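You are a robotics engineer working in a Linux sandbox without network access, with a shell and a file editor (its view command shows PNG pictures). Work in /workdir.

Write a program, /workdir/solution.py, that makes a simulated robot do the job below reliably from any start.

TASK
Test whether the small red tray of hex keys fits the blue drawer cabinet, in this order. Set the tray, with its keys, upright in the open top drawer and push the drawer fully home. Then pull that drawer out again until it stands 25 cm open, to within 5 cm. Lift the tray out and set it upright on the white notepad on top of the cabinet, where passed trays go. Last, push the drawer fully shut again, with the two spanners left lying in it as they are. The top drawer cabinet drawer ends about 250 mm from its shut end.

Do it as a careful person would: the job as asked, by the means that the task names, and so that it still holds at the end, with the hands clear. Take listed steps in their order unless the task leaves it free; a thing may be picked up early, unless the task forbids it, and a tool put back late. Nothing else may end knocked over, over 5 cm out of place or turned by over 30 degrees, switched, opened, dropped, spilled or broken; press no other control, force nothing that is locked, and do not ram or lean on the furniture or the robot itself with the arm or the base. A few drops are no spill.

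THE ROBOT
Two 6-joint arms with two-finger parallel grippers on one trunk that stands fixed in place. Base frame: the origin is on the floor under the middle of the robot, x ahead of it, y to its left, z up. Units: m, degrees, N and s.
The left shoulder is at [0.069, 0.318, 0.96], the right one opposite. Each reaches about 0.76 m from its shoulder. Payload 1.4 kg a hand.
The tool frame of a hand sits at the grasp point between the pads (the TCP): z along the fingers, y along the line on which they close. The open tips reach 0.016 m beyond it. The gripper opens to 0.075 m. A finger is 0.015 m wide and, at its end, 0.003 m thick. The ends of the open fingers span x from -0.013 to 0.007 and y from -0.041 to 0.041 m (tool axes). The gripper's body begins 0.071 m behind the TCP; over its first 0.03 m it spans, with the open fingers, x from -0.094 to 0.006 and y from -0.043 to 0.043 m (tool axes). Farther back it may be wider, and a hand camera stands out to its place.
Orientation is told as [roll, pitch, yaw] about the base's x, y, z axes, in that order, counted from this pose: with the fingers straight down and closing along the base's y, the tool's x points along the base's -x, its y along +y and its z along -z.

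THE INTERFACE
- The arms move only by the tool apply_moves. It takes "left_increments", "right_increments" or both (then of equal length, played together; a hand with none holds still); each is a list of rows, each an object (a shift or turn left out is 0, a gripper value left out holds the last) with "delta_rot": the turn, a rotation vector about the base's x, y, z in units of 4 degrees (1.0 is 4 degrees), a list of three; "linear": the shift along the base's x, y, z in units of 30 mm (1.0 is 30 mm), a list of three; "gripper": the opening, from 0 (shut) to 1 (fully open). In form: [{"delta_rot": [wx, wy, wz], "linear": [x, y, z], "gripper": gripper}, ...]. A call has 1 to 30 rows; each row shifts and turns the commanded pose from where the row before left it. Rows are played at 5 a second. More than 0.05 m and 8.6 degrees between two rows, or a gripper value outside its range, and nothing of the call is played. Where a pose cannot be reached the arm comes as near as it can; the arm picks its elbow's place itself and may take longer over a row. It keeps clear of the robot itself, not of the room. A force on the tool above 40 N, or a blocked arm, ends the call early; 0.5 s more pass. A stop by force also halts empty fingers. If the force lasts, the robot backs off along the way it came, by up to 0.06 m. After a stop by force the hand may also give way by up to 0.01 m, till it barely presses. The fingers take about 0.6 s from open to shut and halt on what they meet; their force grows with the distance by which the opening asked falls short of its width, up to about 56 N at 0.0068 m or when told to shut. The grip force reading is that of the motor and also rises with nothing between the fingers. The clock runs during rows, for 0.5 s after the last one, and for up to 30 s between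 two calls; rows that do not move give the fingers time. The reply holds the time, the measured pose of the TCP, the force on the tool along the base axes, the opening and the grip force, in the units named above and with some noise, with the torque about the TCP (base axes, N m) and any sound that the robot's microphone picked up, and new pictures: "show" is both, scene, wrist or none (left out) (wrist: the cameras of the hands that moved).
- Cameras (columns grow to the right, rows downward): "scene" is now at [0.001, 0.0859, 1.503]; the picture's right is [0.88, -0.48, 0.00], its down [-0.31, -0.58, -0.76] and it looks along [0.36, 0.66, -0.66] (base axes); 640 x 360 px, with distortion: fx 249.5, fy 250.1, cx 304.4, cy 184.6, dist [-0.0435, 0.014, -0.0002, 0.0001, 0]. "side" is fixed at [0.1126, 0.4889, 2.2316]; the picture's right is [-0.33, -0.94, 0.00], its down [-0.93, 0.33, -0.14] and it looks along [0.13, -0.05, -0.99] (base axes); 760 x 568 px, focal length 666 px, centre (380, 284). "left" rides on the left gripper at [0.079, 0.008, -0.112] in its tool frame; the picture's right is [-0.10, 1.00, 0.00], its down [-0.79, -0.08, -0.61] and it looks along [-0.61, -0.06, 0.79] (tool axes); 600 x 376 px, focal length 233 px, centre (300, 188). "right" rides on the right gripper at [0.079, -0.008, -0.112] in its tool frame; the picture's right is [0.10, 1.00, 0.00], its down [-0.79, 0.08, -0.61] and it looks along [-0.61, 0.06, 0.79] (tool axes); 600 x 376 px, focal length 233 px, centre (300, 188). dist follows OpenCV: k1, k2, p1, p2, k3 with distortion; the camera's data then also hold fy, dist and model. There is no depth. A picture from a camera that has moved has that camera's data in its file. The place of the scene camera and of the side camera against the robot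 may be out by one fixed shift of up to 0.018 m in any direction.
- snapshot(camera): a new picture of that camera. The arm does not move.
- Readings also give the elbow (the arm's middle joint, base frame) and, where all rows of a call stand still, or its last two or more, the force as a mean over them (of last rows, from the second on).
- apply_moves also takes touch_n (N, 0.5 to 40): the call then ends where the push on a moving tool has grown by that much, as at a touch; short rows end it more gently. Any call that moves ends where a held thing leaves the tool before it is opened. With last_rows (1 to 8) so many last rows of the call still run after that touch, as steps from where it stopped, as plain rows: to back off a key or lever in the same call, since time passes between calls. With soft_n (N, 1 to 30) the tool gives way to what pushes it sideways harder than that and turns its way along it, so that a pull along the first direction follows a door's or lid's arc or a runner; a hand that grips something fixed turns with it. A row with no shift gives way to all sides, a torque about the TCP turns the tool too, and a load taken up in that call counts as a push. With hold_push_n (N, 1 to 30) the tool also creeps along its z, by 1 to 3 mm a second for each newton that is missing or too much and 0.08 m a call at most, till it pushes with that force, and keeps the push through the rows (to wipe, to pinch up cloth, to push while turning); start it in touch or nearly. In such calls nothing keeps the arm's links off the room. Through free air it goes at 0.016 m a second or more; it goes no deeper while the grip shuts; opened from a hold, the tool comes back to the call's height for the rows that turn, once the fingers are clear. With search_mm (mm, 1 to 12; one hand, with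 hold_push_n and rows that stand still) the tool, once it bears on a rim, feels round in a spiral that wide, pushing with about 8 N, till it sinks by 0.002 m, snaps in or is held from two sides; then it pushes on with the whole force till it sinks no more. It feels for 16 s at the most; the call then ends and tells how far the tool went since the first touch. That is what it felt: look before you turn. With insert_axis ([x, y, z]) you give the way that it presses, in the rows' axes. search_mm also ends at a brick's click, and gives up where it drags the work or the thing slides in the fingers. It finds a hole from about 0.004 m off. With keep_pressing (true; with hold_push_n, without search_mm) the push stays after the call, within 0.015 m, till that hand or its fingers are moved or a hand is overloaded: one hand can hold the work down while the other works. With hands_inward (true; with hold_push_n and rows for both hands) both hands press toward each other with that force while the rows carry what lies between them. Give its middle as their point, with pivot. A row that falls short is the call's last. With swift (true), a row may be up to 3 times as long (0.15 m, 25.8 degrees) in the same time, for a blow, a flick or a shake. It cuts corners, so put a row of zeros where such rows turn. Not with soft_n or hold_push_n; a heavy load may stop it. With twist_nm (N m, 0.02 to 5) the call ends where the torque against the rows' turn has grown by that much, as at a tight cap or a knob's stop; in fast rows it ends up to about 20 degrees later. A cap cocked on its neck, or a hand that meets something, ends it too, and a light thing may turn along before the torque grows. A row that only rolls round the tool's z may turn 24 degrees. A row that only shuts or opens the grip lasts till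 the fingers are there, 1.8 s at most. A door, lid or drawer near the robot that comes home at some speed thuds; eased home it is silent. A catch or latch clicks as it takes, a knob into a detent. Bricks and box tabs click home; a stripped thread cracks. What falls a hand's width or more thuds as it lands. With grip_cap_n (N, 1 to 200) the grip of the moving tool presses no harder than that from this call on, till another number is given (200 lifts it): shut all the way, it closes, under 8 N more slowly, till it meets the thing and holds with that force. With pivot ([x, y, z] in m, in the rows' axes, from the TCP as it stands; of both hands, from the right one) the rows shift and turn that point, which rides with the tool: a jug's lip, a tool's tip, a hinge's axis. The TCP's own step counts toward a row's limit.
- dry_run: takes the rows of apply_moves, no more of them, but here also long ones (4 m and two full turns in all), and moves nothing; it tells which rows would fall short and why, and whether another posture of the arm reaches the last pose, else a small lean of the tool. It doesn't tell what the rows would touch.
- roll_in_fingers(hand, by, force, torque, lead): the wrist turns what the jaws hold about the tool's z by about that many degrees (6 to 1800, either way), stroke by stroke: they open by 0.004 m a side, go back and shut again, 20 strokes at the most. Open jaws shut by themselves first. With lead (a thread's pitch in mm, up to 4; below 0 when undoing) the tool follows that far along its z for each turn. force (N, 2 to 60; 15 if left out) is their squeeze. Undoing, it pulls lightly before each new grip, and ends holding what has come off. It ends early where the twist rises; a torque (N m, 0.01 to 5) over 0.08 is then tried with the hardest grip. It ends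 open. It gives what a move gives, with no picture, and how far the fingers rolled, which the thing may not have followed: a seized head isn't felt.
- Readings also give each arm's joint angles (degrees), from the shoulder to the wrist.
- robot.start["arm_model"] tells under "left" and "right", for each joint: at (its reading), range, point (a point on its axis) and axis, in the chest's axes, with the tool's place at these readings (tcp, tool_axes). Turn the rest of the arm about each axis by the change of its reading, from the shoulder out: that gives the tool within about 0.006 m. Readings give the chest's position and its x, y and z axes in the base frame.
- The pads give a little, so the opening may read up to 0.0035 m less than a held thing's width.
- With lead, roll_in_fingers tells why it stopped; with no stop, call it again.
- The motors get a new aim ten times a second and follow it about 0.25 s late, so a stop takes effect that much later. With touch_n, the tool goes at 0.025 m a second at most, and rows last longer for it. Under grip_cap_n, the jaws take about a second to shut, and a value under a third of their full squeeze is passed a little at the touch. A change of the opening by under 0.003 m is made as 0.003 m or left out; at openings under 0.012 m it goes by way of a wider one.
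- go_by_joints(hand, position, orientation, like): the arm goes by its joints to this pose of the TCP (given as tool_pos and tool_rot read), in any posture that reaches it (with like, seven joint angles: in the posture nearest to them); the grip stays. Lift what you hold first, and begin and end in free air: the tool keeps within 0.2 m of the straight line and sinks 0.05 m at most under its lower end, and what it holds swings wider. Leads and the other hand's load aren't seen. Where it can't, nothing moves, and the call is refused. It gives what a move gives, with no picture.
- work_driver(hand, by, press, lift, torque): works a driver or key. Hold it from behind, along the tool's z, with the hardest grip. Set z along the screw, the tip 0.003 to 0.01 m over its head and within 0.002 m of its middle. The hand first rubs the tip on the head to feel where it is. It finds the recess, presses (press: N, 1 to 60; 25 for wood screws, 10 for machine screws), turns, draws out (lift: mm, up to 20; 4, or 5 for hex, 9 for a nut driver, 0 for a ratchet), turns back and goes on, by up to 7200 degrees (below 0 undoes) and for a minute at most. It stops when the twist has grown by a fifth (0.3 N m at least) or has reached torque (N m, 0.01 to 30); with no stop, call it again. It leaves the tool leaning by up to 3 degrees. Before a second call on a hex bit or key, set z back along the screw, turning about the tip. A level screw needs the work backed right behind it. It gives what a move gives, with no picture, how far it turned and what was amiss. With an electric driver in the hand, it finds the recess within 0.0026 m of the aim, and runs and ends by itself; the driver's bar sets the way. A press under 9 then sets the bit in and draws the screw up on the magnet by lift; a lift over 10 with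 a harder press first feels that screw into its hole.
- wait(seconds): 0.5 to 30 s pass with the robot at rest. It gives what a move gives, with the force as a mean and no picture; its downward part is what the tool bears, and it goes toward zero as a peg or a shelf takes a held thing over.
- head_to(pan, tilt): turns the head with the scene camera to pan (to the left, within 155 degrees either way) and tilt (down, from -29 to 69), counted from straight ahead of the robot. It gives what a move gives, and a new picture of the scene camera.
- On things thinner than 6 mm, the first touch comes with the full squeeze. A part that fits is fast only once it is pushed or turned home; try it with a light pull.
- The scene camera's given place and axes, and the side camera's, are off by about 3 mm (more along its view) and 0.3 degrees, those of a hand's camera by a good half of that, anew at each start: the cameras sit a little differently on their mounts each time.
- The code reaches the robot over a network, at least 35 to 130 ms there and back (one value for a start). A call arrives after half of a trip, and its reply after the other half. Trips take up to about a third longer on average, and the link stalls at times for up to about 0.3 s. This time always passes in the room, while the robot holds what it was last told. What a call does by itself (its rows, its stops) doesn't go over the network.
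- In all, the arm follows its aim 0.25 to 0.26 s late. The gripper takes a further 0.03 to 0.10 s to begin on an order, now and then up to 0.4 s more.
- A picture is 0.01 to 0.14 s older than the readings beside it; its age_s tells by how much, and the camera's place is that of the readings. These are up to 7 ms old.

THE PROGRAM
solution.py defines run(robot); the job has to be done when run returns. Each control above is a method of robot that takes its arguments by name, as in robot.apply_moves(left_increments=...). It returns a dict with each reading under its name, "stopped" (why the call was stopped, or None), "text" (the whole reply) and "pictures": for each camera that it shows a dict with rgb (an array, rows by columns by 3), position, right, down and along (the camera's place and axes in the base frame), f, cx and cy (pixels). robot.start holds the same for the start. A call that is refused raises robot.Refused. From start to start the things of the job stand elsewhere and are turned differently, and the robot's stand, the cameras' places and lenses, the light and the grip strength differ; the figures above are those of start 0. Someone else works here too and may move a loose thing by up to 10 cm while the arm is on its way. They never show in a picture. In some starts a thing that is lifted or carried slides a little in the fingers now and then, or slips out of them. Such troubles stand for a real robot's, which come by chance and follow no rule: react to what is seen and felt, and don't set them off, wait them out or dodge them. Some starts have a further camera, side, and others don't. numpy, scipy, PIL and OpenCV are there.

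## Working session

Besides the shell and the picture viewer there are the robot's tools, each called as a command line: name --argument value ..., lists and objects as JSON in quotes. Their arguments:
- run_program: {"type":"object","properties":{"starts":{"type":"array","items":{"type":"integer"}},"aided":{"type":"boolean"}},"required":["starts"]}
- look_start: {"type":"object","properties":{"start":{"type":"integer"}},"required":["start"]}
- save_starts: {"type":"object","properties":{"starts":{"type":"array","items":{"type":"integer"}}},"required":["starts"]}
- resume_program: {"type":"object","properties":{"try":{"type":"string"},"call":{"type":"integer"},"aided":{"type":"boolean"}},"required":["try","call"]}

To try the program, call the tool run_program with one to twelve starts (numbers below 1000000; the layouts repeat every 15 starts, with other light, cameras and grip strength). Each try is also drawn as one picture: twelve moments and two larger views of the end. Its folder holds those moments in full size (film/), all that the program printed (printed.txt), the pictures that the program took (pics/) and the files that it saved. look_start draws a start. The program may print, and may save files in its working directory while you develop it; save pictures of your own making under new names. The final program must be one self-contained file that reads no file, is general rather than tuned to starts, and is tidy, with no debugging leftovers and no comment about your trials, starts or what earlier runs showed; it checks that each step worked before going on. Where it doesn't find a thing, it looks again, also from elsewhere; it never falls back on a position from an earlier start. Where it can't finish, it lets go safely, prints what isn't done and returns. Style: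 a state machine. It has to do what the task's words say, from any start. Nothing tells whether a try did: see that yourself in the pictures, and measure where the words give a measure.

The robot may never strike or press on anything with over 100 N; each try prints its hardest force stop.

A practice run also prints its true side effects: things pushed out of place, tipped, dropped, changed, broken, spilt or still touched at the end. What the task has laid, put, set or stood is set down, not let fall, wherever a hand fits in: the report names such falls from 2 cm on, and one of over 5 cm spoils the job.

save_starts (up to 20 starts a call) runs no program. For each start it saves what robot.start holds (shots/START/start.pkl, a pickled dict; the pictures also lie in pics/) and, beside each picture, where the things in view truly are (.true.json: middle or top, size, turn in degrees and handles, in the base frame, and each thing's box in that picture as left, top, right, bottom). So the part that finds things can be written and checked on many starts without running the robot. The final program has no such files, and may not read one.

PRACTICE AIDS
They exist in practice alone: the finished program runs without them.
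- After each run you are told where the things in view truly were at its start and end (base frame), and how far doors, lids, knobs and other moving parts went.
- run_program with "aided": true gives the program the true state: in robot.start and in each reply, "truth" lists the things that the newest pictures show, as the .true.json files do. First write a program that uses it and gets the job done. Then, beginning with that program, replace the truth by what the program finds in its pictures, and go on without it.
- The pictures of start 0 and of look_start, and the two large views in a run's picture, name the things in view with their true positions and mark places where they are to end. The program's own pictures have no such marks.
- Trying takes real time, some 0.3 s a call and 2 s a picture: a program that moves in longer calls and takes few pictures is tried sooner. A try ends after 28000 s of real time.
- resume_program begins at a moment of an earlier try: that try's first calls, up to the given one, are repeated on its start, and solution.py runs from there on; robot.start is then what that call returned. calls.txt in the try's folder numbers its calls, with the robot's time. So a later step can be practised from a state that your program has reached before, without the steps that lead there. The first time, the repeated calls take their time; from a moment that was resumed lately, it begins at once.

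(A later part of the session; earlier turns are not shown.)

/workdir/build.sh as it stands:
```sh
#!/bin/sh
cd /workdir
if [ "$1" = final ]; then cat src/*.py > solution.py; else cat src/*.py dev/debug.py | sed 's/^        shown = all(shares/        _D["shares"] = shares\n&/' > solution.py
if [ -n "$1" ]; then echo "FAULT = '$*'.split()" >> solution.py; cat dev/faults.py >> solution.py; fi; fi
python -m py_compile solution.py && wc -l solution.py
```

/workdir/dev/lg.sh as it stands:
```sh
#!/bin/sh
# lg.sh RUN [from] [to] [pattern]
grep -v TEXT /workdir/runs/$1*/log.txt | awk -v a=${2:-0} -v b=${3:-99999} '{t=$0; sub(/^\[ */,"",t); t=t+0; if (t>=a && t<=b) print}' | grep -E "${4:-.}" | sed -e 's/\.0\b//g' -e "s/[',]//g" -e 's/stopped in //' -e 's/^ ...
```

run_program --starts '[0,4,7,9,11,12]' --aided true

```text
start 0: the program ran to its end; ended at 405 s after 128 calls; force stops 0; side effects: none; picture: runs/024_start0/film.png
truly, at the start (base frame, m): hex key tray middle [0.434, 0.687, 0.969], turned -45.0 degrees; top drawer cabinet drawer inside top [0.218, 0.784, 0.837], turned -45.0 degrees; top drawer cabinet drawer middle [0.152, 0.718, 0.863], slid to 0.25 (shut 0.0, open 0.375); notepad middle [0.301, 0.895, 0.964], turned -91.0 degrees; adjustable spanner middle [0.079, 0.744, 0.845], turned -57.0 degrees; spanner middle [0.247, 0.82, 0.841], turned -13.0 degrees; 6 mm hex key middle [0.433, 0.683, 0.967], turned -45.0 degrees; 5 mm hex key middle [0.435, 0.693, 0.966], turned -45.0 degrees; 4 mm hex key middle [0.436, 0.703, 0.966], turned -45.0 degrees; second drawer cabinet drawer middle [0.329, 0.895, 0.755], slid to 0.0 (shut 0.0, open 0.375); third drawer cabinet drawer middle [0.329, 0.895, 0.647], slid to 0.0 (shut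 0.0, open 0.375); paint brush middle [0.615, 0.544, 0.868], turned 45.0 degrees
truly, at the end (base frame, m): hex key tray middle [0.3, 0.898, 0.977], turned -127.0 degrees; top drawer cabinet drawer middle [0.329, 0.895, 0.863], slid to -0.0 (shut 0.0, open 0.375); notepad middle [0.301, 0.895, 0.964], turned -91.0 degrees
truly, parts that move: top drawer cabinet drawer slides from 0 (shut) to 375 (open) mm: 250 at the start, -0 to 258.1 on the way, -0 at the end; second drawer cabinet drawer slides from 0 (shut) to 375 (open) mm: 0 at the start, 0 to 0 on the way, 0 at the end; third drawer cabinet drawer slides from 0 (shut) to 375 (open) mm: 0 at the start, 0 to 0 on the way, 0 at the end; bath lid turns from 0 (shut) to 100 (open) degrees: -0 at the start, -0 to -0 on the way, -0 at the end
Done: the tray fits the drawer and stands on the notepad, and the drawer is shut.
{'FOLD': 1, 'LOOK': 0, 'STOW': 2, 'PUSH': 2, 'PULL': 1, 'PASS': 1, 'NUDGE': 0, 'DONE': 0} cpu 40

start 4: the program ran to its end; ended at 349 s after 131 calls; force stops 0; side effects: none; picture: runs/024_start4/film.png
truly, at the start (base frame, m): hex key tray middle [0.638, -0.433, 0.969], turned -135.0 degrees; top drawer cabinet drawer inside top [0.643, -0.077, 0.837], turned -135.0 degrees; top drawer cabinet drawer middle [0.577, -0.011, 0.863], slid to 0.25 (shut 0.0, open 0.375); notepad middle [0.772, -0.332, 0.964], turned -37.0 degrees; paint brush middle [0.403, -0.474, 0.868], turned -45.0 degrees; blank flange middle [0.304, -0.544, 0.871], turned -135.0 degrees; adjustable spanner middle [0.603, 0.062, 0.845], turned -147.0 degrees; grease tin middle [0.177, -0.601, 0.877], turned -135.0 degrees; 6 mm hex key middle [0.633, -0.432, 0.967], turned -135.0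 degrees; 5 mm hex key middle [0.644, -0.433, 0.966], turned -135.0 degrees; 4 mm hex key middle [0.654, -0.435, 0.966], turned -135.0 degrees; spanner middle [0.678, -0.105, 0.841], turned -103.0 degrees
truly, at the end (base frame, m): hex key tray middle [0.771, -0.333, 0.977], turned -174.0 degrees; top drawer cabinet drawer inside top [0.82, -0.254, 0.837], turned -135.0 degrees; top drawer cabinet drawer middle [0.753, -0.188, 0.863], slid to -0.0 (shut 0.0, open 0.375); notepad middle [0.772, -0.332, 0.964], turned -37.0 degrees; grease tin middle [0.177, -0.601, 0.877], turned -135.0 degrees; blank flange middle [0.304, -0.544, 0.871], turned -135.0 degrees; bronze bush middle [0.057, -0.665, 0.87], turned -135.0 degrees; paint brush middle [0.403, -0.474, 0.868], turned -45.0 degrees; bronze bush middle [0.099, -0.707, 0.87], turned -135.0 degrees; bronze bush middle [0.141, -0.75, 0.87], turned -135.0 degrees
truly, parts that move: top drawer cabinet drawer slides from 0 (shut) to 375 (open) mm: 250 at the start, -0 to 254.2 on the way, -0 at the end; second drawer cabinet drawer slides from 0 (shut) to 375 (open) mm: 0 at the start, 0 to 0 on the way, 0 at the end; third drawer cabinet drawer slides from 0 (shut) to 375 (open) mm: 0 at the start, 0 to 0 on the way, 0 at the end; fourth drawer cabinet drawer slides from 0 (shut) to 375 (open) mm: 0 at the start, 0 to 0 on the way, 0 at the end
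Done: the tray fits the drawer and stands on the notepad, and the drawer is shut.
{'FOLD': 1, 'LOOK': 0, 'STOW': 2, 'PUSH': 2, 'PULL': 1, 'PASS': 1, 'NUDGE': 1, 'DONE': 0} cpu 44

start 7: the program ran to its end; ended at 357 s after 150 calls; force stops 0; side effects: none; picture: runs/024_start7/film.png
truly, at the start (base frame, m): hex key tray middle [0.631, -0.426, 0.969], turned -135.0 degrees; top drawer cabinet drawer inside top [0.713, -0.148, 0.837], turned -135.0 degrees; top drawer cabinet drawer middle [0.647, -0.082, 0.863], slid to 0.25 (shut 0.0, open 0.375); notepad middle [0.782, -0.256, 0.964], turned 54.0 degrees; paint brush middle [0.474, -0.544, 0.868], turned -45.0 degrees; blank flange middle [0.375, -0.615, 0.871], turned -135.0 degrees; 6 mm hex key middle [0.627, -0.426, 0.967], turned -135.0 degrees; 5 mm hex key middle [0.637, -0.427, 0.966], turned -135.0 degrees; 4 mm hex key middle [0.647, -0.429, 0.966], turned -135.0 degrees; grease tin middle [0.247, -0.672, 0.877], turned -135.0 degrees; adjustable spanner middle [0.673, -0.009, 0.845], turned -147.0 degrees
truly, at the end (base frame, m): hex key tray middle [0.782, -0.253, 0.977], turned -174.0 degrees; top drawer cabinet drawer middle [0.824, -0.258, 0.863], slid to -0.0 (shut 0.0, open 0.375); notepad middle [0.782, -0.256, 0.964], turned 54.0 degrees; grease tin middle [0.247, -0.672, 0.877], turned -135.0 degrees; blank flange middle [0.375, -0.615, 0.871], turned -135.0 degrees; paint brush middle [0.474, -0.544, 0.868], turned -45.0 degrees; bronze bush middle [0.127, -0.735, 0.87], turned -135.0 degrees; bronze bush middle [0.17, -0.778, 0.87], turned -135.0 degrees
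truly, parts that move: top drawer cabinet drawer slides from 0 (shut) to 375 (open) mm: 250 at the start, -0 to 257.8 on the way, -0 at the end; second drawer cabinet drawer slides from 0 (shut) to 375 (open) mm: 0 at the start, 0 to 0 on the way, 0 at the end; third drawer cabinet drawer slides from 0 (shut) to 375 (open) mm: 0 at the start, 0 to 0 on the way, 0 at the end; fourth drawer cabinet drawer slides from 0 (shut) to 375 (open) mm: 0 at the start, 0 to 0 on the way, 0 at the end
Done: the tray fits the drawer and stands on the notepad, and the drawer is shut.
{'FOLD': 1, 'LOOK': 0, 'STOW': 2, 'PUSH': 2, 'PULL': 1, 'PASS': 1, 'NUDGE': 1, 'DONE': 0} cpu 52

start 9: the program ran to its end; ended at 406 s after 151 calls; force stops 0; side effects: none; picture: runs/024_start9/film.png
truly, at the start (base frame, m): hex key tray middle [0.345, -0.801, 0.969], turned 180.0 degrees; top drawer cabinet drawer inside top [0.6, -0.609, 0.837], turned -180.0 degrees; top drawer cabinet drawer middle [0.6, -0.516, 0.863], slid to 0.25 (shut 0.0, open 0.375); notepad middle [0.624, -0.814, 0.964], turned 151.0 degrees; adjustable spanner middle [0.67, -0.482, 0.845], turned 168.0 degrees
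truly, at the end (base frame, m): hex key tray middle [0.621, -0.823, 0.977], turned 148.0 degrees; top drawer cabinet drawer middle [0.6, -0.766, 0.863], slid to -0.0 (shut 0.0, open 0.375); notepad middle [0.625, -0.815, 0.964], turned 151.0 degrees; oil can middle [0.06, -0.98, 0.953], turned -170.0 degrees; measuring jug middle [-0.12, -0.93, 0.932], turned 20.0 degrees; blank flange middle [0.03, -0.7, 0.871], turned -180.0 degrees; paint brush middle [0.15, -0.72, 0.868], turned -90.0 degrees; grease tin middle [-0.1, -0.65, 0.877], turned -180.0 degrees; bronze bush middle [-0.23, -0.73, 0.87], turned -180.0 degrees
truly, parts that move: top drawer cabinet drawer slides from 0 (shut) to 375 (open) mm: 250 at the start, -0 to 252.5 on the way, -0 at the end; second drawer cabinet drawer slides from 0 (shut) to 375 (open) mm: 0 at the start, 0 to 0 on the way, 0 at the end; third drawer cabinet drawer slides from 0 (shut) to 375 (open) mm: 0 at the start, 0 to 0 on the way, 0 at the end; fourth drawer cabinet drawer slides from 0 (shut) to 375 (open) mm: 0 at the start, 0 to 0 on the way, 0 at the end
Done: the tray fits the drawer and stands on the notepad, and the drawer is shut.
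{'FOLD': 1, 'LOOK': 0, 'STOW': 2, 'PUSH': 2, 'PULL': 1, 'PASS': 1, 'NUDGE': 1, 'DONE': 0} cpu 53

start 11: the program ran to its end; ended at 344 s after 124 calls; force stops 0; side effects: none; picture: runs/024_start11/film.png
truly, at the start (base frame, m): hex key tray middle [0.607, -0.402, 0.969], turned -135.0 degrees; top drawer cabinet drawer inside top [0.643, -0.077, 0.837], turned -135.0 degrees; top drawer cabinet drawer middle [0.577, -0.011, 0.863], slid to 0.25 (shut 0.0, open 0.375); notepad middle [0.74, -0.467, 0.964], turned -138.0 degrees; paint brush middle [0.403, -0.474, 0.868], turned -45.0 degrees; blank flange middle [0.304, -0.544, 0.871], turned -135.0 degrees; 6 mm hex key middle [0.603, -0.402, 0.967], turned -135.0 degrees; adjustable spanner middle [0.603, 0.062, 0.845], turned -147.0 degrees; 5 mm hex key middle [0.613, -0.403, 0.966], turned -135.0 degrees; 4 mm hex key middle [0.623, -0.404, 0.966], turned -135.0 degrees; spanner middle [0.678, -0.105, 0.841], turned -103.0 degrees; bronze bush middle [0.057, -0.665, 0.87], turned -135.0 degrees
truly, at the end (base frame, m): hex key tray middle [0.741, -0.468, 0.977], turned 167.0 degrees; top drawer cabinet drawer inside top [0.82, -0.254, 0.837], turned -135.0 degrees; top drawer cabinet drawer middle [0.753, -0.188, 0.863], slid to -0.0 (shut 0.0, open 0.375); notepad middle [0.74, -0.467, 0.964], turned -138.0 degrees; grease tin middle [0.177, -0.601, 0.877], turned -135.0 degrees; blank flange middle [0.304, -0.544, 0.871], turned -135.0 degrees; paint brush middle [0.403, -0.474, 0.868], turned -45.0 degrees; bronze bush middle [0.057, -0.665, 0.87], turned -135.0 degrees; bronze bush middle [0.099, -0.707, 0.87], turned -135.0 degrees; bronze bush middle [0.141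, -0.75, 0.87], turned -135.0 degrees
truly, parts that move: top drawer cabinet drawer slides from 0 (shut) to 375 (open) mm: 250 at the start, -0 to 253.6 on the way, -0 at the end; second drawer cabinet drawer slides from 0 (shut) to 375 (open) mm: 0 at the start, 0 to 0 on the way, 0 at the end; third drawer cabinet drawer slides from 0 (shut) to 375 (open) mm: 0 at the start, 0 to 0 on the way, 0 at the end; fourth drawer cabinet drawer slides from 0 (shut) to 375 (open) mm: 0 at the start, 0 to 0 on the way, 0 at the end
Done: the tray fits the drawer and stands on the notepad, and the drawer is shut.
{'FOLD': 1, 'LOOK': 0, 'STOW': 2, 'PUSH': 2, 'PULL': 1, 'PASS': 1, 'NUDGE': 1, 'DONE': 0} cpu 49

start 12: the program ran to its end; ended at 327 s after 128 calls; force stops 0; side effects: none; picture: runs/024_start12/film.png
truly, at the start (base frame, m): hex key tray middle [0.578, -0.443, 0.969], turned -135.0 degrees; top drawer cabinet drawer inside top [0.643, -0.148, 0.837], turned -135.0 degrees; top drawer cabinet drawer middle [0.577, -0.082, 0.863], slid to 0.25 (shut 0.0, open 0.375); notepad middle [0.774, -0.402, 0.964], turned -104.0 degrees; blank flange middle [0.304, -0.615, 0.871], turned -135.0 degrees; grease tin middle [0.177, -0.672, 0.877], turned -135.0 degrees; paint brush middle [0.403, -0.544, 0.868], turned -45.0 degrees; bronze bush middle [0.057, -0.735, 0.87], turned -135.0 degrees; bronze bush middle [0.099, -0.778, 0.87], turned -135.0 degrees; bronze bush middle [0.141, -0.82, 0.87], turned -135.0 degrees; 6 mm hex key middle [0.573, -0.443, 0.967], turned -135.0 degrees; adjustable spanner middle [0.603, -0.009, 0.845], turned -147.0 degrees; 5 mm hex key middle [0.583, -0.444, 0.966], turned -135.0 degrees; 4 mm hex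 key middle [0.594, -0.445, 0.966], turned -135.0 degrees; measuring jug middle [0.361, -0.884, 0.932], turned 65.0 degrees; oil can middle [0.523, -0.792, 0.953], turned -125.0 degrees
truly, at the end (base frame, m): hex key tray middle [0.775, -0.402, 0.977], turned 172.0 degrees; top drawer cabinet drawer middle [0.753, -0.258, 0.863], slid to -0.0 (shut 0.0, open 0.375); notepad middle [0.774, -0.402, 0.964], turned -104.0 degrees; blank flange middle [0.304, -0.615, 0.871], turned -135.0 degrees; paint brush middle [0.403, -0.544, 0.868], turned -45.0 degrees; grease tin middle [0.177, -0.672, 0.877], turned -135.0 degrees; bronze bush middle [0.057, -0.735, 0.87], turned -135.0 degrees; bronze bush middle [0.099, -0.778, 0.87], turned -135.0 degrees
truly, parts that move: top drawer cabinet drawer slides from 0 (shut) to 375 (open) mm: 250 at the start, -0 to 253.9 on the way, -0 at the end; second drawer cabinet drawer slides from 0 (shut) to 375 (open) mm: 0 at the start, 0 to 0 on the way, 0 at the end; third drawer cabinet drawer slides from 0 (shut) to 375 (open) mm: 0 at the start, 0 to 0 on the way, 0 at the end; fourth drawer cabinet drawer slides from 0 (shut) to 375 (open) mm: 0 at the start, 0 to 0 on the way, 0 at the end
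Done: the tray fits the drawer and stands on the notepad, and the drawer is shut.
{'FOLD': 1, 'LOOK': 0, 'STOW': 2, 'PUSH': 2, 'PULL': 1, 'PASS': 1, 'NUDGE': 1, 'DONE': 0} cpu 48
```

View /workdir/runs/024_start9/film.png

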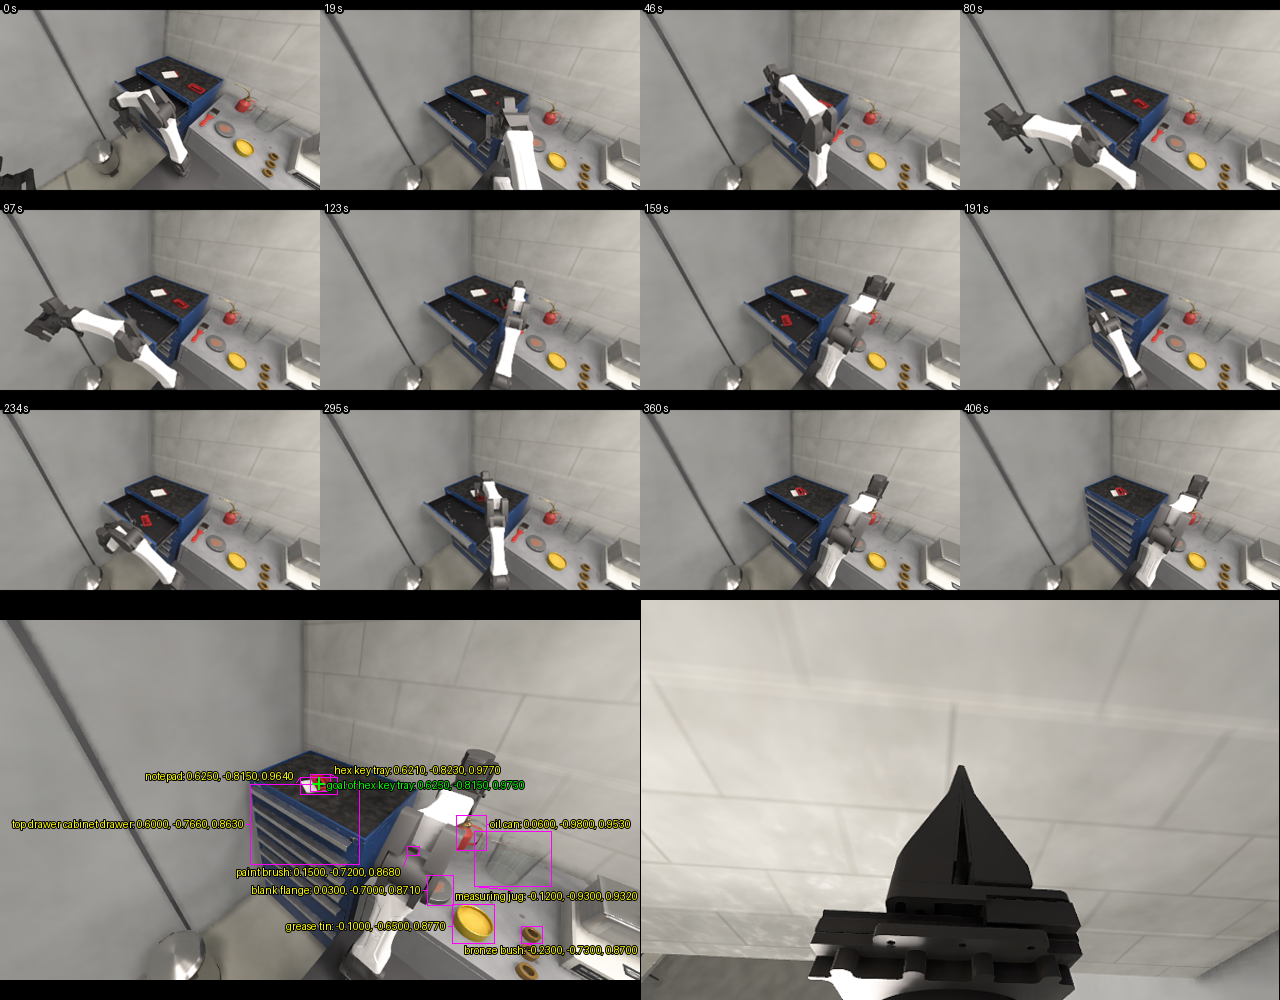

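```bash
cd /workdir && ./build.sh skew
```

```text
1693 solution.py
```

run_program --starts '[1,9,5,7]' --aided true

```text
start 1: the program ran to its end; ended at 352 s after 126 calls; force stops 0; side effects: none; picture: runs/025_start1/film.png
truly, at the start (base frame, m): hex key tray middle [0.579, -0.374, 0.969], turned -135.0 degrees; top drawer cabinet drawer inside top [0.643, -0.077, 0.837], turned -135.0 degrees; top drawer cabinet drawer middle [0.577, -0.011, 0.863], slid to 0.25 (shut 0.0, open 0.375); notepad middle [0.774, -0.262, 0.964], turned -170.0 degrees; paint brush middle [0.403, -0.474, 0.868], turned -45.0 degrees; blank flange middle [0.304, -0.544, 0.871], turned -135.0 degrees; 6 mm hex key middle [0.575, -0.373, 0.967], turned -135.0 degrees; 5 mm hex key middle [0.585, -0.375, 0.966], turned -135.0 degrees; 4 mm hex key middle [0.595, -0.376, 0.966], turned -135.0 degrees; adjustable spanner middle [0.603, 0.062, 0.845], turned -147.0 degrees; grease tin middle [0.177, -0.601, 0.877], turned -135.0 degrees; spanner middle [0.678, -0.105, 0.841], turned -103.0 degrees; bronze bush middle [0.057, -0.665, 0.87], turned -135.0 degrees
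truly, at the end (base frame, m): hex key tray middle [0.775, -0.266, 0.977], turned -176.0 degrees; top drawer cabinet drawer inside top [0.82, -0.254, 0.837], turned -135.0 degrees; top drawer cabinet drawer middle [0.753, -0.188, 0.863], slid to -0.0 (shut 0.0, open 0.375); notepad middle [0.775, -0.262, 0.964], turned -170.0 degrees; grease tin middle [0.177, -0.601, 0.877], turned -135.0 degrees; blank flange middle [0.304, -0.544, 0.871], turned -135.0 degrees; paint brush middle [0.403, -0.474, 0.868], turned -45.0 degrees; bronze bush middle [0.057, -0.665, 0.87], turned -135.0 degrees; bronze bush middle [0.099, -0.707, 0.87], turned -135.0 degrees; bronze bush middle [0.141, -0.75, 0.87], turned -135.0 degrees
truly, parts that move: top drawer cabinet drawer slides from 0 (shut) to 375 (open) mm: 250 at the start, 0 to 257.9 on the way, -0 at the end; second drawer cabinet drawer slides from 0 (shut) to 375 (open) mm: 0 at the start, 0 to 0 on the way, 0 at the end; third drawer cabinet drawer slides from 0 (shut) to 375 (open) mm: 0 at the start, 0 to 0 on the way, 0 at the end; fourth drawer cabinet drawer slides from 0 (shut) to 375 (open) mm: 0 at the start, 0 to 0 on the way, 0 at the end
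While trying to set the tray on the notepad: the right arm did not get there: stopped in row 9 (right hand): the held thing left the tool; the commanded pose is now the measured one.
Done: the tray fits the drawer and stands on the notepad, and the drawer is shut.
{'FOLD': 1, 'LOOK': 0, 'STOW': 1, 'PUSH': 2, 'PULL': 1, 'PASS': 2, 'NUDGE': 1, 'DONE': 0} cpu 45

start 9: the program ran to its end; ended at 462 s after 172 calls; force stops 0; side effects: none; picture: runs/025_start9/film.png
truly, at the start (base frame, m): hex key tray middle [0.345, -0.801, 0.969], turned 180.0 degrees; top drawer cabinet drawer inside top [0.6, -0.609, 0.837], turned -180.0 degrees; top drawer cabinet drawer middle [0.6, -0.516, 0.863], slid to 0.25 (shut 0.0, open 0.375); notepad middle [0.624, -0.814, 0.964], turned 151.0 degrees; adjustable spanner middle [0.67, -0.482, 0.845], turned 168.0 degrees
truly, at the end (base frame, m): hex key tray middle [0.619, -0.825, 0.977], turned 146.0 degrees; top drawer cabinet drawer middle [0.6, -0.766, 0.863], slid to -0.0 (shut 0.0, open 0.375); notepad middle [0.625, -0.815, 0.964], turned 151.0 degrees; oil can middle [0.06, -0.98, 0.953], turned -170.0 degrees; measuring jug middle [-0.12, -0.93, 0.932], turned 20.0 degrees; blank flange middle [0.03, -0.7, 0.871], turned -180.0 degrees; paint brush middle [0.15, -0.72, 0.868], turned -90.0 degrees; grease tin middle [-0.1, -0.65, 0.877], turned -180.0 degrees; bronze bush middle [-0.23, -0.73, 0.87], turned -180.0 degrees
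truly, parts that move: top drawer cabinet drawer slides from 0 (shut) to 375 (open) mm: 250 at the start, -0 to 253.5 on the way, -0 at the end; second drawer cabinet drawer slides from 0 (shut) to 375 (open) mm: 0 at the start, 0 to 0 on the way, 0 at the end; third drawer cabinet drawer slides from 0 (shut) to 375 (open) mm: 0 at the start, 0 to 0 on the way, 0 at the end; fourth drawer cabinet drawer slides from 0 (shut) to 375 (open) mm: 0 at the start, 0 to 0 on the way, 0 at the end
While trying to set the tray on the notepad: the tray is out of reach.
Done: the tray fits the drawer and stands on the notepad, and the drawer is shut.
{'FOLD': 1, 'LOOK': 0, 'STOW': 2, 'PUSH': 2, 'PULL': 1, 'PASS': 3, 'NUDGE': 1, 'DONE': 0} cpu 63

start 5: the program ran to its end; ended at 353 s after 131 calls; force stops 0; side effects: none; picture: runs/025_start5/film.png
truly, at the start (base frame, m): hex key tray middle [0.568, -0.271, 0.969], turned -135.0 degrees; top drawer cabinet drawer inside top [0.643, -0.077, 0.837], turned -135.0 degrees; top drawer cabinet drawer middle [0.577, -0.011, 0.863], slid to 0.25 (shut 0.0, open 0.375); notepad middle [0.769, -0.152, 0.964], turned -167.0 degrees; paint brush middle [0.403, -0.474, 0.868], turned -45.0 degrees; blank flange middle [0.304, -0.544, 0.871], turned -135.0 degrees; 6 mm hex key middle [0.563, -0.27, 0.967], turned -135.0 degrees; 5 mm hex key middle [0.574, -0.272, 0.966], turned -135.0 degrees; 4 mm hex key middle [0.584, -0.273, 0.966], turned -135.0 degrees; adjustable spanner middle [0.603, 0.062, 0.845], turned -147.0 degrees; spanner middle [0.678, -0.105, 0.841], turned -103.0 degrees; bronze bush middle [0.057, -0.665, 0.87], turned -135.0 degrees
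truly, at the end (base frame, m): hex key tray middle [0.77, -0.148, 0.977], turned -167.0 degrees; top drawer cabinet drawer inside top [0.82, -0.254, 0.837], turned -135.0 degrees; top drawer cabinet drawer middle [0.753, -0.188, 0.863], slid to 0.0 (shut 0.0, open 0.375); notepad middle [0.77, -0.152, 0.964], turned -167.0 degrees; grease tin middle [0.177, -0.601, 0.877], turned -135.0 degrees; blank flange middle [0.304, -0.544, 0.871], turned -135.0 degrees; paint brush middle [0.403, -0.474, 0.868], turned -45.0 degrees; bronze bush middle [0.057, -0.665, 0.87], turned -135.0 degrees; bronze bush middle [0.099, -0.707, 0.87], turned -135.0 degrees; bronze bush middle [0.141, -0.75, 0.87], turned -135.0 degrees
truly, parts that move: top drawer cabinet drawer slides from 0 (shut) to 375 (open) mm: 250 at the start, 0 to 255.6 on the way, 0 at the end; second drawer cabinet drawer slides from 0 (shut) to 375 (open) mm: 0 at the start, 0 to 0 on the way, 0 at the end; third drawer cabinet drawer slides from 0 (shut) to 375 (open) mm: 0 at the start, 0 to 0 on the way, 0 at the end; fourth drawer cabinet drawer slides from 0 (shut) to 375 (open) mm: 0 at the start, 0 to 0 on the way, 0 at the end
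While trying to set the tray on the notepad: the right arm did not get there: stopped in row 9 (right hand): the held thing left the tool; the commanded pose is now the measured one.
Done: the tray fits the drawer and stands on the notepad, and the drawer is shut.
{'FOLD': 1, 'LOOK': 0, 'STOW': 1, 'PUSH': 2, 'PULL': 1, 'PASS': 2, 'NUDGE': 1, 'DONE': 0} cpu 46

start 7: the program ran to its end; ended at 381 s after 162 calls; force stops 0; side effects: none; picture: runs/025_start7/film.png
truly, at the start (base frame, m): hex key tray middle [0.631, -0.426, 0.969], turned -135.0 degrees; top drawer cabinet drawer inside top [0.713, -0.148, 0.837], turned -135.0 degrees; top drawer cabinet drawer middle [0.647, -0.082, 0.863], slid to 0.25 (shut 0.0, open 0.375); notepad middle [0.782, -0.256, 0.964], turned 54.0 degrees; paint brush middle [0.474, -0.544, 0.868], turned -45.0 degrees; blank flange middle [0.375, -0.615, 0.871], turned -135.0 degrees; 6 mm hex key middle [0.627, -0.426, 0.967], turned -135.0 degrees; 5 mm hex key middle [0.637, -0.427, 0.966], turned -135.0 degrees; 4 mm hex key middle [0.647, -0.429, 0.966], turned -135.0 degrees; grease tin middle [0.247, -0.672, 0.877], turned -135.0 degrees; adjustable spanner middle [0.673, -0.009, 0.845], turned -147.0 degrees
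truly, at the end (base frame, m): hex key tray middle [0.781, -0.253, 0.977], turned -175.0 degrees; top drawer cabinet drawer middle [0.824, -0.258, 0.863], slid to -0.0 (shut 0.0, open 0.375); notepad middle [0.782, -0.256, 0.964], turned 54.0 degrees; grease tin middle [0.247, -0.672, 0.877], turned -135.0 degrees; blank flange middle [0.375, -0.615, 0.871], turned -135.0 degrees; paint brush middle [0.474, -0.544, 0.868], turned -45.0 degrees; bronze bush middle [0.127, -0.735, 0.87], turned -135.0 degrees; bronze bush middle [0.17, -0.778, 0.87], turned -135.0 degrees
truly, parts that move: top drawer cabinet drawer slides from 0 (shut) to 375 (open) mm: 250 at the start, -0 to 255.4 on the way, -0 at the end; second drawer cabinet drawer slides from 0 (shut) to 375 (open) mm: 0 at the start, 0 to 0 on the way, 0 at the end; third drawer cabinet drawer slides from 0 (shut) to 375 (open) mm: 0 at the start, 0 to 0 on the way, 0 at the end; fourth drawer cabinet drawer slides from 0 (shut) to 375 (open) mm: 0 at the start, 0 to 0 on the way, 0 at the end
Done: the tray fits the drawer and stands on the notepad, and the drawer is shut.
{'FOLD': 1, 'LOOK': 0, 'STOW': 2, 'PUSH': 2, 'PULL': 1, 'PASS': 1, 'NUDGE': 1, 'DONE': 0} cpu 56
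```

```bash
cd /workdir && grep -l "held thing left" runs/*/printed.txt; for r in 025_start1 025_start5; do grep -n "held thing left" runs/$r/log.txt | head -2 | cut -c1-200; done; cat dev/debug.py
```

```text
runs/006_start1/printed.txt
runs/012_start14/printed.txt
runs/013_start7/printed.txt
runs/014_start31/printed.txt
runs/017_start1/printed.txt
runs/025_start1/printed.txt
runs/025_start5/printed.txt
86:[ 197.6]    TEXT ['stopped in row 9 (right hand): the held thing left the tool; the commanded pose is now the measured one']
88:[ 198.5] !! TROUBLE hold_over the right arm did not get there: stopped in row 9 (right hand): the held thing left the tool; the commanded pose is now the measured one
84:[ 189.9]    TEXT ['stopped in row 9 (right hand): the held thing left the tool; the commanded pose is now the measured one']
86:[ 190.7] !! TROUBLE hold_over the right arm did not get there: stopped in row 9 (right hand): the held thing left the tool; the commanded pose is now the measured one


# ---- development wrapper ----
import pickle, traceback, time
_LOG = open('log.txt', 'w')
_D = {'n': 0, 'truth': {}, 'job': None, 'clock': 0, 'pic': None}
def _log(*a):
    print(f"[{_D['clock']:6.1f}]", *a, file=_LOG, flush=True)
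def _r(v, k=1, d=1): return np.round(np.asarray(v, float) * k, d).tolist()
class _Proxy:
    def __init__(s, r): s._r = r; s.start = r.start; s.Refused = r.Refused; s._note(r.start); s.calls = 0
    def _note(s, rep):
        _D['clock'] = rep.get('clock', _D['clock'])
        for t in rep.get('truth') or []: _D['truth'][t['name']] = dict(t, at=_D['clock'])
        if rep.get('pictures'): _D['pic'] = list(rep['pictures'].values())[0]
    def __getattr__(s, n):
        f = getattr(s._r, n)
        def g(**k):
            rep = f(**k); s.calls += 1; s._note(rep)
            ex = [l for l in rep['text'].split('\n') if l and not l.startswith(('left_', 'right_', 'chest', 'head', 'clock', 'right joints', 'left joints', 'stops so', 'picture', 'scene', 'left:', 'right:'))]
            if ex and n == 'apply_moves': _log('   TEXT', ex)
            return rep
        return g
def _cab():
    T = _D['truth']; ins = T.get('top drawer cabinet drawer inside'); dr = T.get('top drawer cabinet drawer')
    if 'C' not in _D and ins and dr: _D['C'] = flat(*dr['handles'][0][:2], 0, ins['yaw']) @ frame([0, dr['now'] + .032, 0])
    return _D.get('C')
def _state():
    b = _D['job'].belief; out = []
    if 'cabinet' not in b.anchors: return ''
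    c = invert(b.pose('cabinet')); C = _cab()
    for n, tn in (('tray', 'hex key tray'), ('pad', 'notepad')):
        if n in b.anchors:
            p = c @ b.pose(n); s = f"{n} {_r(place_of(p), 1000)} y{yaw_of(p):.0f} t{tilt_of(p):.1f}"
            t = _D['truth'].get(tn)
            if t and C is not None:
                q = invert(C) @ flat(*t['centre'], t['yaw']); mid = apply(p, [[0, 0, .009 if n == 'tray' else .004]])[0]
                s += f" err{_r(mid - place_of(q), 1000, 0)} {wrap(yaw_of(p) - yaw_of(q), 180):.0f} T{t['tilt']}"
            out.append(s)
    t = _D['truth'].get('top drawer cabinet drawer')
    if 'drawer' in b.anchors: out.append(f"open {_D['job'].opening * 1000:.1f}" + (f" ({t['now'] * 1000:.1f})" if t else ''))
    return ' | '.join(out)
_fit = Belief.fit
def _dfit(s, view, camera, needed):
    job = _D['job']; wrist = view.size[0] == 600
    snap = dict(pic=_D['pic'], mean=s.mean.copy(), cov=s.cov.copy(), anchors=dict(s.anchors), holding=s.holding, needed=needed, hidden=view.hidden, truth=dict(_D['truth']),
                side=job.arm and job.arm.side, read=job.arm and job.arm.read_pose, mount=job.mount, wrist=wrist, start={k: v for k, v in job.robot.start.items() if k != 'pictures'})
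    ok = _fit(s, view, camera, needed); sh = _D.pop('shares', {})
    _D['n'] += 1; n = _D['n']
    pickle.dump(snap, open(f'fit{n:03d}.pkl', 'wb'))
    if wrist or needed[0] == 'tray' or not ok: _log(f"  fit{n:03d}", 'W' if wrist else 'S', list(needed), {k[:3]: round(float(v), 2) for k, v in sorted(sh.items())}, _state(), ('dq %s' % _r(s.arm_error(s.mean))) if wrist else '')
    if wrist or needed[0] == 'tray' or sh.get(needed[0], 0) < .7:
        im = (255 * (_D['pic']['rgb'][..., ::-1] / 255.) ** .7).astype(np.uint8).copy()
        try:
            pose = view.pose; view.pose = camera(s.mean)
            P, parts, col, N = outline(view, s.boxes())
            for p, c in zip(view.project(P), col): cv2.circle(im, tuple(np.round(p).astype(int).tolist()), 0, {'red': (0, 255, 0), 'white': (255, 0, 255), 'blue': (0, 255, 255)}[c], 1)
            view.pose = pose
        except Exception as e: _log('draw', e)
        if wrist: im = im[::-1, ::-1].copy()
        cv2.putText(im, f"{n} t={_D['clock']:.0f}", (3, 14), 0, .5, (0, 255, 0)); cv2.imwrite(f'ov{n:03d}.png', im)
    return ok
Belief.fit = _dfit
_play = Arm.play
def _dplay(s, aims, **o):
    try: _play(s, aims)
    finally: _dlog(s, aims)
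def _dlog(s, aims, o='', r=''):
    j = _D['job']
    c = invert(j.belief.pose('cabinet')) if 'cabinet' in j.belief.anchors else np.eye(4)
    _log(f"    #{s.robot.calls} {s.side[0]} n{len(aims)} tip", _r(apply(c @ s.pose, [FINGER_CORNER])[0], 1000), 'lag', _r(c[:3, :3] @ (place_of(aims[-1]) - place_of(s.read_pose)), 1000), 'F', _r(c[:3, :3] @ s.reply[s.side + '_contact_force']), 'gap', s.gap, 'q', _r(s.q, 1, 0), o or '', r or '')
Arm.play = _dplay
def _wrap(name):
    f = getattr(Job, name)
    def g(s, *a, **k):
        _log('>>', name, _state() if name in ('stow', 'push', 'pull', 'pass_tray', 'nudge', 'let_go') else '')
        try: return f(s, *a, **k)
        except Trouble as e: _log('!! TROUBLE', name, e); raise
    setattr(Job, name, g)
for _n in ('fold', 'look', 'stow', 'push', 'pull', 'pass_tray', 'nudge', 'turn_tray', 'take', 'hold_over', 'set_down', 'let_go', 'put_back', 'lower_here'): _wrap(_n)
def run(robot):
    job = _D['job'] = Job(_Proxy(robot))
    try: job.run()
    except Exception: _log(traceback.format_exc()); print(traceback.format_exc()[-900:])
    _log('END', _state()); print({k.name: v for k, v in job.tries.items()}, 'cpu %.0f' % time.process_time())
```

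```bash
cd /workdir && W=230 dev/lg.sh 025_start1 170 250 | cut -c1-230 | head -40; echo; W=230 dev/lg.sh 025_start5 170 215 | head -30
```

```text
[172.7] #58 r n28 tip [580 -109 1060.3] lag [0.2 -2.3 -3.7] F [-1.5 1.1 2] gap 0.0747 q [-49 -45 115 70 0 0] 
[173.9] fit028 S [tray] {cab: 0.99 dra: 0.98 pad: 1 tra: 1} tray [122.8 -98.9 837] y160 t0 err[0 -0 -0] -0 T0 | pad [37.3 194.7 960] y-34 t0 err[-1 0 0] 1 T0 | open 257.9 (257.9) 
[173.9] >> pass_tray tray [122.8 -98.9 837] y160 t0 err[0 -0 -0] -0 T0 | pad [37.3 194.7 960] y-34 t0 err[-1 0 0] 1 T0 | open 257.9 (257.9)
[173.9] >> take 
[178.7] #60 r n4 tip [580 -109 1060] lag [0.2 -2.3 -3.4] F [-0.8 0.6 1.7] gap 0.0747 q [-49 -45 115 70 0 0] 
[184.8] #61 r n27 tip [146.8 -107.9 889.6] lag [-3.7 0.4 0.6] F [3.9 -0.6 -0.3] gap 0.0747 q [22 15 113 10 -2 -2] 
[186] #62 r n3 tip [144.3 -107.6 891.9] lag [-0.4 0.1 4.6] F [-3.2 1.9 0.3] gap 0.0747 q [23 15 113 10 -1 -1] 
[186] fit029 W [tray] {cab: 1 dra: 0.98 tra: 0.99} tray [122.4 -102.2 837.1] y160 t0.1 err[0 -3 0] -0 T0 | pad [37.3 194.7 960] y-34 t0 err[-1 0 0] 1 T0 | open 257.8 (257.9) dq [-1.3 0.5 0.2 2.6 -3.1 -1.3]
[188.7] #64 r n6 tip [130.4 -106.1 865] lag [-2.8 -0.2 -0.9] F [4.5 -0.5 0.1] gap 0.0747 q [23 20 112 5 -1 -1] 
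[188.7] fit030 W [tray] {cab: 0.83 dra: 0.66 tra: 0.98} tray [122.5 -102 837.1] y160 t0.1 err[0 -3 0] -0 T0 | pad [37.3 194.7 960] y-34 t0 err[-1 0 0] 1 T0 | open 257.8 (257.9) dq [-1.3 0.4 0.2 2.6 -3.1 -1.3]
[191.3] #66 r n6 tip [125.2 -102.7 839.5] lag [-0.6 0.3 -4.2] F [1.9 -0.8 1.2] gap 0.0747 q [23 24 113 1 -1 -1] 
[192.6] #67 r n3 tip [120.8 -101.7 841.9] lag [0.4 -1.2 -5.1] F [-0.6 0.8 1.6] gap 0.0747 q [23 24 113 -0 -1 -1] 
[192.6] fit031 W [tray] {cab: 0.66 dra: 0.8 tra: 0.99} tray [122.5 -101.8 837.1] y160 t0.1 err[0 -3 0] -0 T0 | pad [37.3 194.7 960] y-34 t0 err[-1 0 0] 1 T0 | open 257.8 (257.9) dq [-1.3 0.4 0.1 2.7 -3 -1.3]
[194.9] #69 r n4 tip [120.3 -101 842.2] lag [1.1 -1.2 -5.4] F [-1.2 1.1 1.9] gap 0.0629 q [23 24 112 -0 -0 -1] 
[194.9] >> hold_over 
[198.5] #71 r n17 tip [120.8 -101.1 920.9] lag [2 0.3 79.6] F [-0.1 0.7 0.4] gap 0 q [23 17 102 17 -1 -1] 
[198.5] !! TROUBLE hold_over the right arm did not get there: row 9 (right hand): the held thing left the tool; the commanded pose is now the measured one
[198.5] !! TROUBLE pass_tray the right arm did not get there: row 9 (right hand): the held thing left the tool; the commanded pose is now the measured one
[198.5] >> let_go tray [122.3 -101.8 916] y160 t0.4 err[-0 -3 79] 0 T0 | pad [37.3 194.7 960] y-34 t0 err[-1 0 0] 1 T0 | open 257.8 (257.9)
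[200.7] #72 r n8 tip [139.4 -107.7 943.1] lag [3.2 -0.5 1.1] F [-4.4 0.7 0.4] gap 0 q [23 12 104 20 -1 -1] 
[200.7] >> look 
[206.8] #73 r n27 tip [581 -108.9 1059.7] lag [0.7 -2.3 -3.1] F [-0.5 1.3 0.8] gap 0 q [-50 -45 115 70 0 0] 
[207.9] fit035 S [tray] {cab: 0.99 dra: 0.98 pad: 1 tra: 1} tray [122 -98.6 837] y160 t0 err[-0 0 -0] 0 T0 | pad [37.2 194.7 960] y-35 t0 err[-1 0 -0] 0 T0 | open 257.9 (257.9) 
[207.9] >> pass_tray tray [122 -98.6 837] y160 t0 err[-0 0 -0] 0 T0 | pad [37.2 194.7 960] y-35 t0 err[-1 0 -0] 0 T0 | open 257.9 (257.9)
[207.9] >> take 
[212.9] #75 r n4 tip [580.7 -110.1 1059.2] lag [0.8 -1.1 -2.5] F [-0.6 0.2 0.6] gap 0.0749 q [-50 -45 115 70 1 1] 
[219] #76 r n27 tip [145.5 -107 889.7] lag [-3.3 0.1 0.4] F [3.7 -1 -0] gap 0.0749 q [22 15 113 10 -2 -2] 
[219] fit036 W [tray] {cab: 1 dra: 0.89 tra: 0.98} tray [122 -101.5 837.1] y160 t0.1 err[-0 -3 0] 0 T0 | pad [37.2 194.7 960] y-35 t0 err[-1 0 -0] 0 T0 | open 257.8 (257.9) dq [-1.3 0.3 0.2 2.8 -3.1 -1.3]
[221.6] #78 r n6 tip [131.2 -104.7 864.4] lag [-3.7 0.3 -0.3] F [2.9 -1.2 1.3] gap 0.0749 q [23 20 113 5 -1 -1] 
[221.6] fit037 W [tray] {cab: 0.81 dra: 0.75 tra: 0.99} tray [122.2 -101.4 837.1] y160 t0.1 err[-0 -3 0] 0 T0 | pad [37.2 194.7 960] y-35 t0 err[-1 0 0] 0 T0 | open 257.8 (257.9) dq [-1.3 0.4 0.2 2.8 -3 -1.4]
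[224.2] #80 r n6 tip [123.3 -100.4 840.5] lag [-2.5 0.3 -1.3] F [4 -0.8 1.5] gap 0.0749 q [23 24 113 0 -1 -2] 
[224.2] fit038 W [tray] {cab: 0.64 dra: 0.79 tra: 0.98} tray [122.2 -100.5 837.1] y160 t0.1 err[-0 -2 0] 0 T0 | pad [37.2 194.7 960] y-35 t0 err[-1 0 0] 0 T0 | open 257.8 (257.9) dq [-1.2 0.4 0.2 2.7 -3.1 -1.5]
[226.6] #82 r n4 tip [122.4 -100.8 840.8] lag [-2.4 0.1 -1.5] F [3.4 -1.5 1.2] gap 0.0631 q [23 24 112 0 -2 -2] 
[226.6] >> hold_over 
[230.8] #83 r n18 tip [125.1 -101.6 987.9] lag [-2.4 1 12.6] F [1.1 -0.1 -2.3] gap 0.0631 q [23 15 89 34 -1 -2] 
[232.1] #84 r n3 tip [121.9 -100.5 992.8] lag [-3.8 1.1 15.4] F [-2.3 0.3 -2] gap 0.0631 q [23 15 88 34 -2 -2] 
[232.1] fit039 W [tray] {cab: 1 dra: 0.99 pad: 0.85 tra: 0.98} tray [123.4 -101.5 988.4] y160 t0.4 err[1 -3 0] 0 T0 | pad [37.2 194.7 960] y-35 t0 err[-1 0 -0] 0 T0 | open 257.8 (257.9) dq [-0.9 0.2 0.5 2.8 -2.8 -1.3]
[232.1] >> hold_over 
[238.6] #86 r n25 tip [107.6 127.5 996.4] lag [-0.6 4.8 2.5] F [6.8 -6.2 -4.6] gap 0.0631 q [3 46 45 41 -0 -0] 
[238.6] fit040 W [tray] {cab: 1 pad: 1 tra: 0.99} tray [106.4 127.7 992.4] y139 t5.3 err[-0 -1 0] -0 T6 | pad [37.4 194.6 960] y-35 t0 err[-1 0 0] 0 T0 | open 257.8 (257.9) dq [-0.9 0.3 0.3 2.9 -3 -1.3]

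[171.6] #58 r n4 tip [584 -114.4 1059.8] lag [-0.1 -1.8 -3] F [-1.3 2 2.3] gap 0.0749 q [-50 -46 115 70 -0 0] 
[177.8] #59 r n28 tip [162 -108.8 892.8] lag [1.1 -0.1 -6.6] F [-0 0.6 1.5] gap 0.0749 q [26 14 113 12 14 16] 
[177.8] fit029 W [tray] {cab: 1 dra: 0.49 tra: 0.99} tray [145.6 -95 837.1] y140 t0.1 err[1 -2 0] 0 T0 | pad [-37.3 114.3 960] y-32 t0 err[-1 1 0] -0 T0 | open 254.5 (255.6) dq [-0 -0 0.1 0.8 -0.1 -0.4]
[180.5] #61 r n7 tip [151.7 -101.8 866.7] lag [2.1 1.8 -6.5] F [0.4 -1.2 2.1] gap 0.0749 q [25 18 114 7 14 15] 
[180.5] fit030 W [tray] {cab: 0.65 dra: 0.78 tra: 1} tray [146.7 -93.6 837.2] y140 t0.1 err[2 -1 0] 0 T0 | pad [-37.3 114.3 960] y-32 t0 err[-1 1 0] -0 T0 | open 254.5 (255.6) dq [0 -0.2 0.2 0.8 -0 -0.3]
[182.3] #63 r n3 tip [153 -99 866] lag [2.1 2 -6.6] F [-1.3 -0.6 1.3] gap 0.0749 q [25 18 114 6 13 15] 
[182.3] fit031 W [tray] {cab: 0.67 dra: 0.84 tra: 0.99} tray [147 -93.4 837.2] y140 t0.2 err[3 -1 0] 0 T0 | pad [-37.3 114.3 960] y-32 t0 err[-1 1 0] -0 T0 | open 254.5 (255.6) dq [0 -0.2 0.3 0.7 -0 -0.3]
[184.8] #65 r n6 tip [147 -94.8 843] lag [2.3 1.6 -7.4] F [0.7 -0.7 2.2] gap 0.0749 q [25 22 115 2 13 15] 
[184.8] fit032 W [tray] {dra: 0.9 tra: 1} tray [146.8 -93.2 837.2] y140 t0.2 err[3 -1 0] 0 T0 | pad [-37.3 114.3 960] y-32 t0 err[-1 1 0] -0 T0 | open 254.6 (255.6) dq [-0 -0.1 0.3 0.6 -0.1 -0.4]
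[187.3] #67 r n4 tip [146.9 -94.3 842.3] lag [2.3 1.5 -6.8] F [0.5 -1.1 1.4] gap 0.063 q [24 22 115 2 13 15] 
[187.3] >> hold_over 
[190.7] #69 r n17 tip [145.4 -94 919.9] lag [1.5 3.2 78.6] F [-0.1 0.8 0.7] gap 0 q [24 16 104 19 13 14] 
[190.7] !! TROUBLE hold_over the right arm did not get there: row 9 (right hand): the held thing left the tool; the commanded pose is now the measured one
[190.7] !! TROUBLE pass_tray the right arm did not get there: row 9 (right hand): the held thing left the tool; the commanded pose is now the measured one
[190.7] >> let_go tray [145.4 -92.8 914.2] y140 t0.1 err[-4 -1 77] 0 T0 | pad [-37.3 114.3 960] y-32 t0 err[-1 1 0] -0 T0 | open 254.6 (255.6)
[192.9] #70 r n8 tip [159.9 -106.7 941.1] lag [3.1 -1.9 2.4] F [-2.3 2.2 0.3] gap 0 q [25 11 105 23 13 15] 
[192.9] >> look 
[198.7] #71 r n26 tip [584.1 -113.7 1059.1] lag [0.3 -2.6 -2.3] F [-1.4 1.1 1] gap 0 q [-50 -45 115 70 0 -0] 
[199.8] fit036 S [tray] {cab: 0.99 dra: 0.96 pad: 1 tra: 1} tray [149.1 -91.4 837] y140 t0 err[-0 0 0] 0 T0 | pad [-37.4 114.3 960] y-32 t0 err[-1 1 -0] -0 T0 | open 254.6 (255.6) 
[199.8] >> pass_tray tray [149.1 -91.4 837] y140 t0 err[-0 0 0] 0 T0 | pad [-37.4 114.3 960] y-32 t0 err[-1 1 -0] -0 T0 | open 254.6 (255.6)
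[199.8] >> take 
[204.6] #73 r n4 tip [584.5 -115 1058.2] lag [-0.3 -1.3 -1.5] F [1.6 -0.1 0.9] gap 0.0749 q [-50 -45 115 70 0 -0] 
[210.8] #74 r n28 tip [166.8 -107 891.5] lag [1.4 -0.9 -5.3] F [-0.8 0.3 1.7] gap 0.0749 q [25 13 115 11 14 15] 
[210.8] fit037 W [tray] {cab: 1 dra: 0.86 tra: 0.99} tray [151 -94.2 837.1] y140 t0.1 err[2 -2 0] 0 T0 | pad [-37.4 114.3 960] y-32 t0 err[-1 1 -0] -0 T0 | open 254.6 (255.6) dq [-0 -0.2 0.2 0.9 -0 -0.3]
[213.3] #76 r n6 tip [158.1 -101 865.5] lag [1.2 1.6 -5.3] F [0.5 -0.5 2.3] gap 0.0749 q [25 17 115 6 13 15] 
[213.3] fit038 W [tray] {cab: 0.67 dra: 0.83 tra: 1} tray [152 -92.9 837.1] y140 t0.1 err[3 -1 0] -0 T0 | pad [-37.4 114.3 960] y-32 t0 err[-1 1 0] -0 T0 | open 254.6 (255.6) dq [0 -0.2 0.3 0.7 -0.1 -0.2]
```

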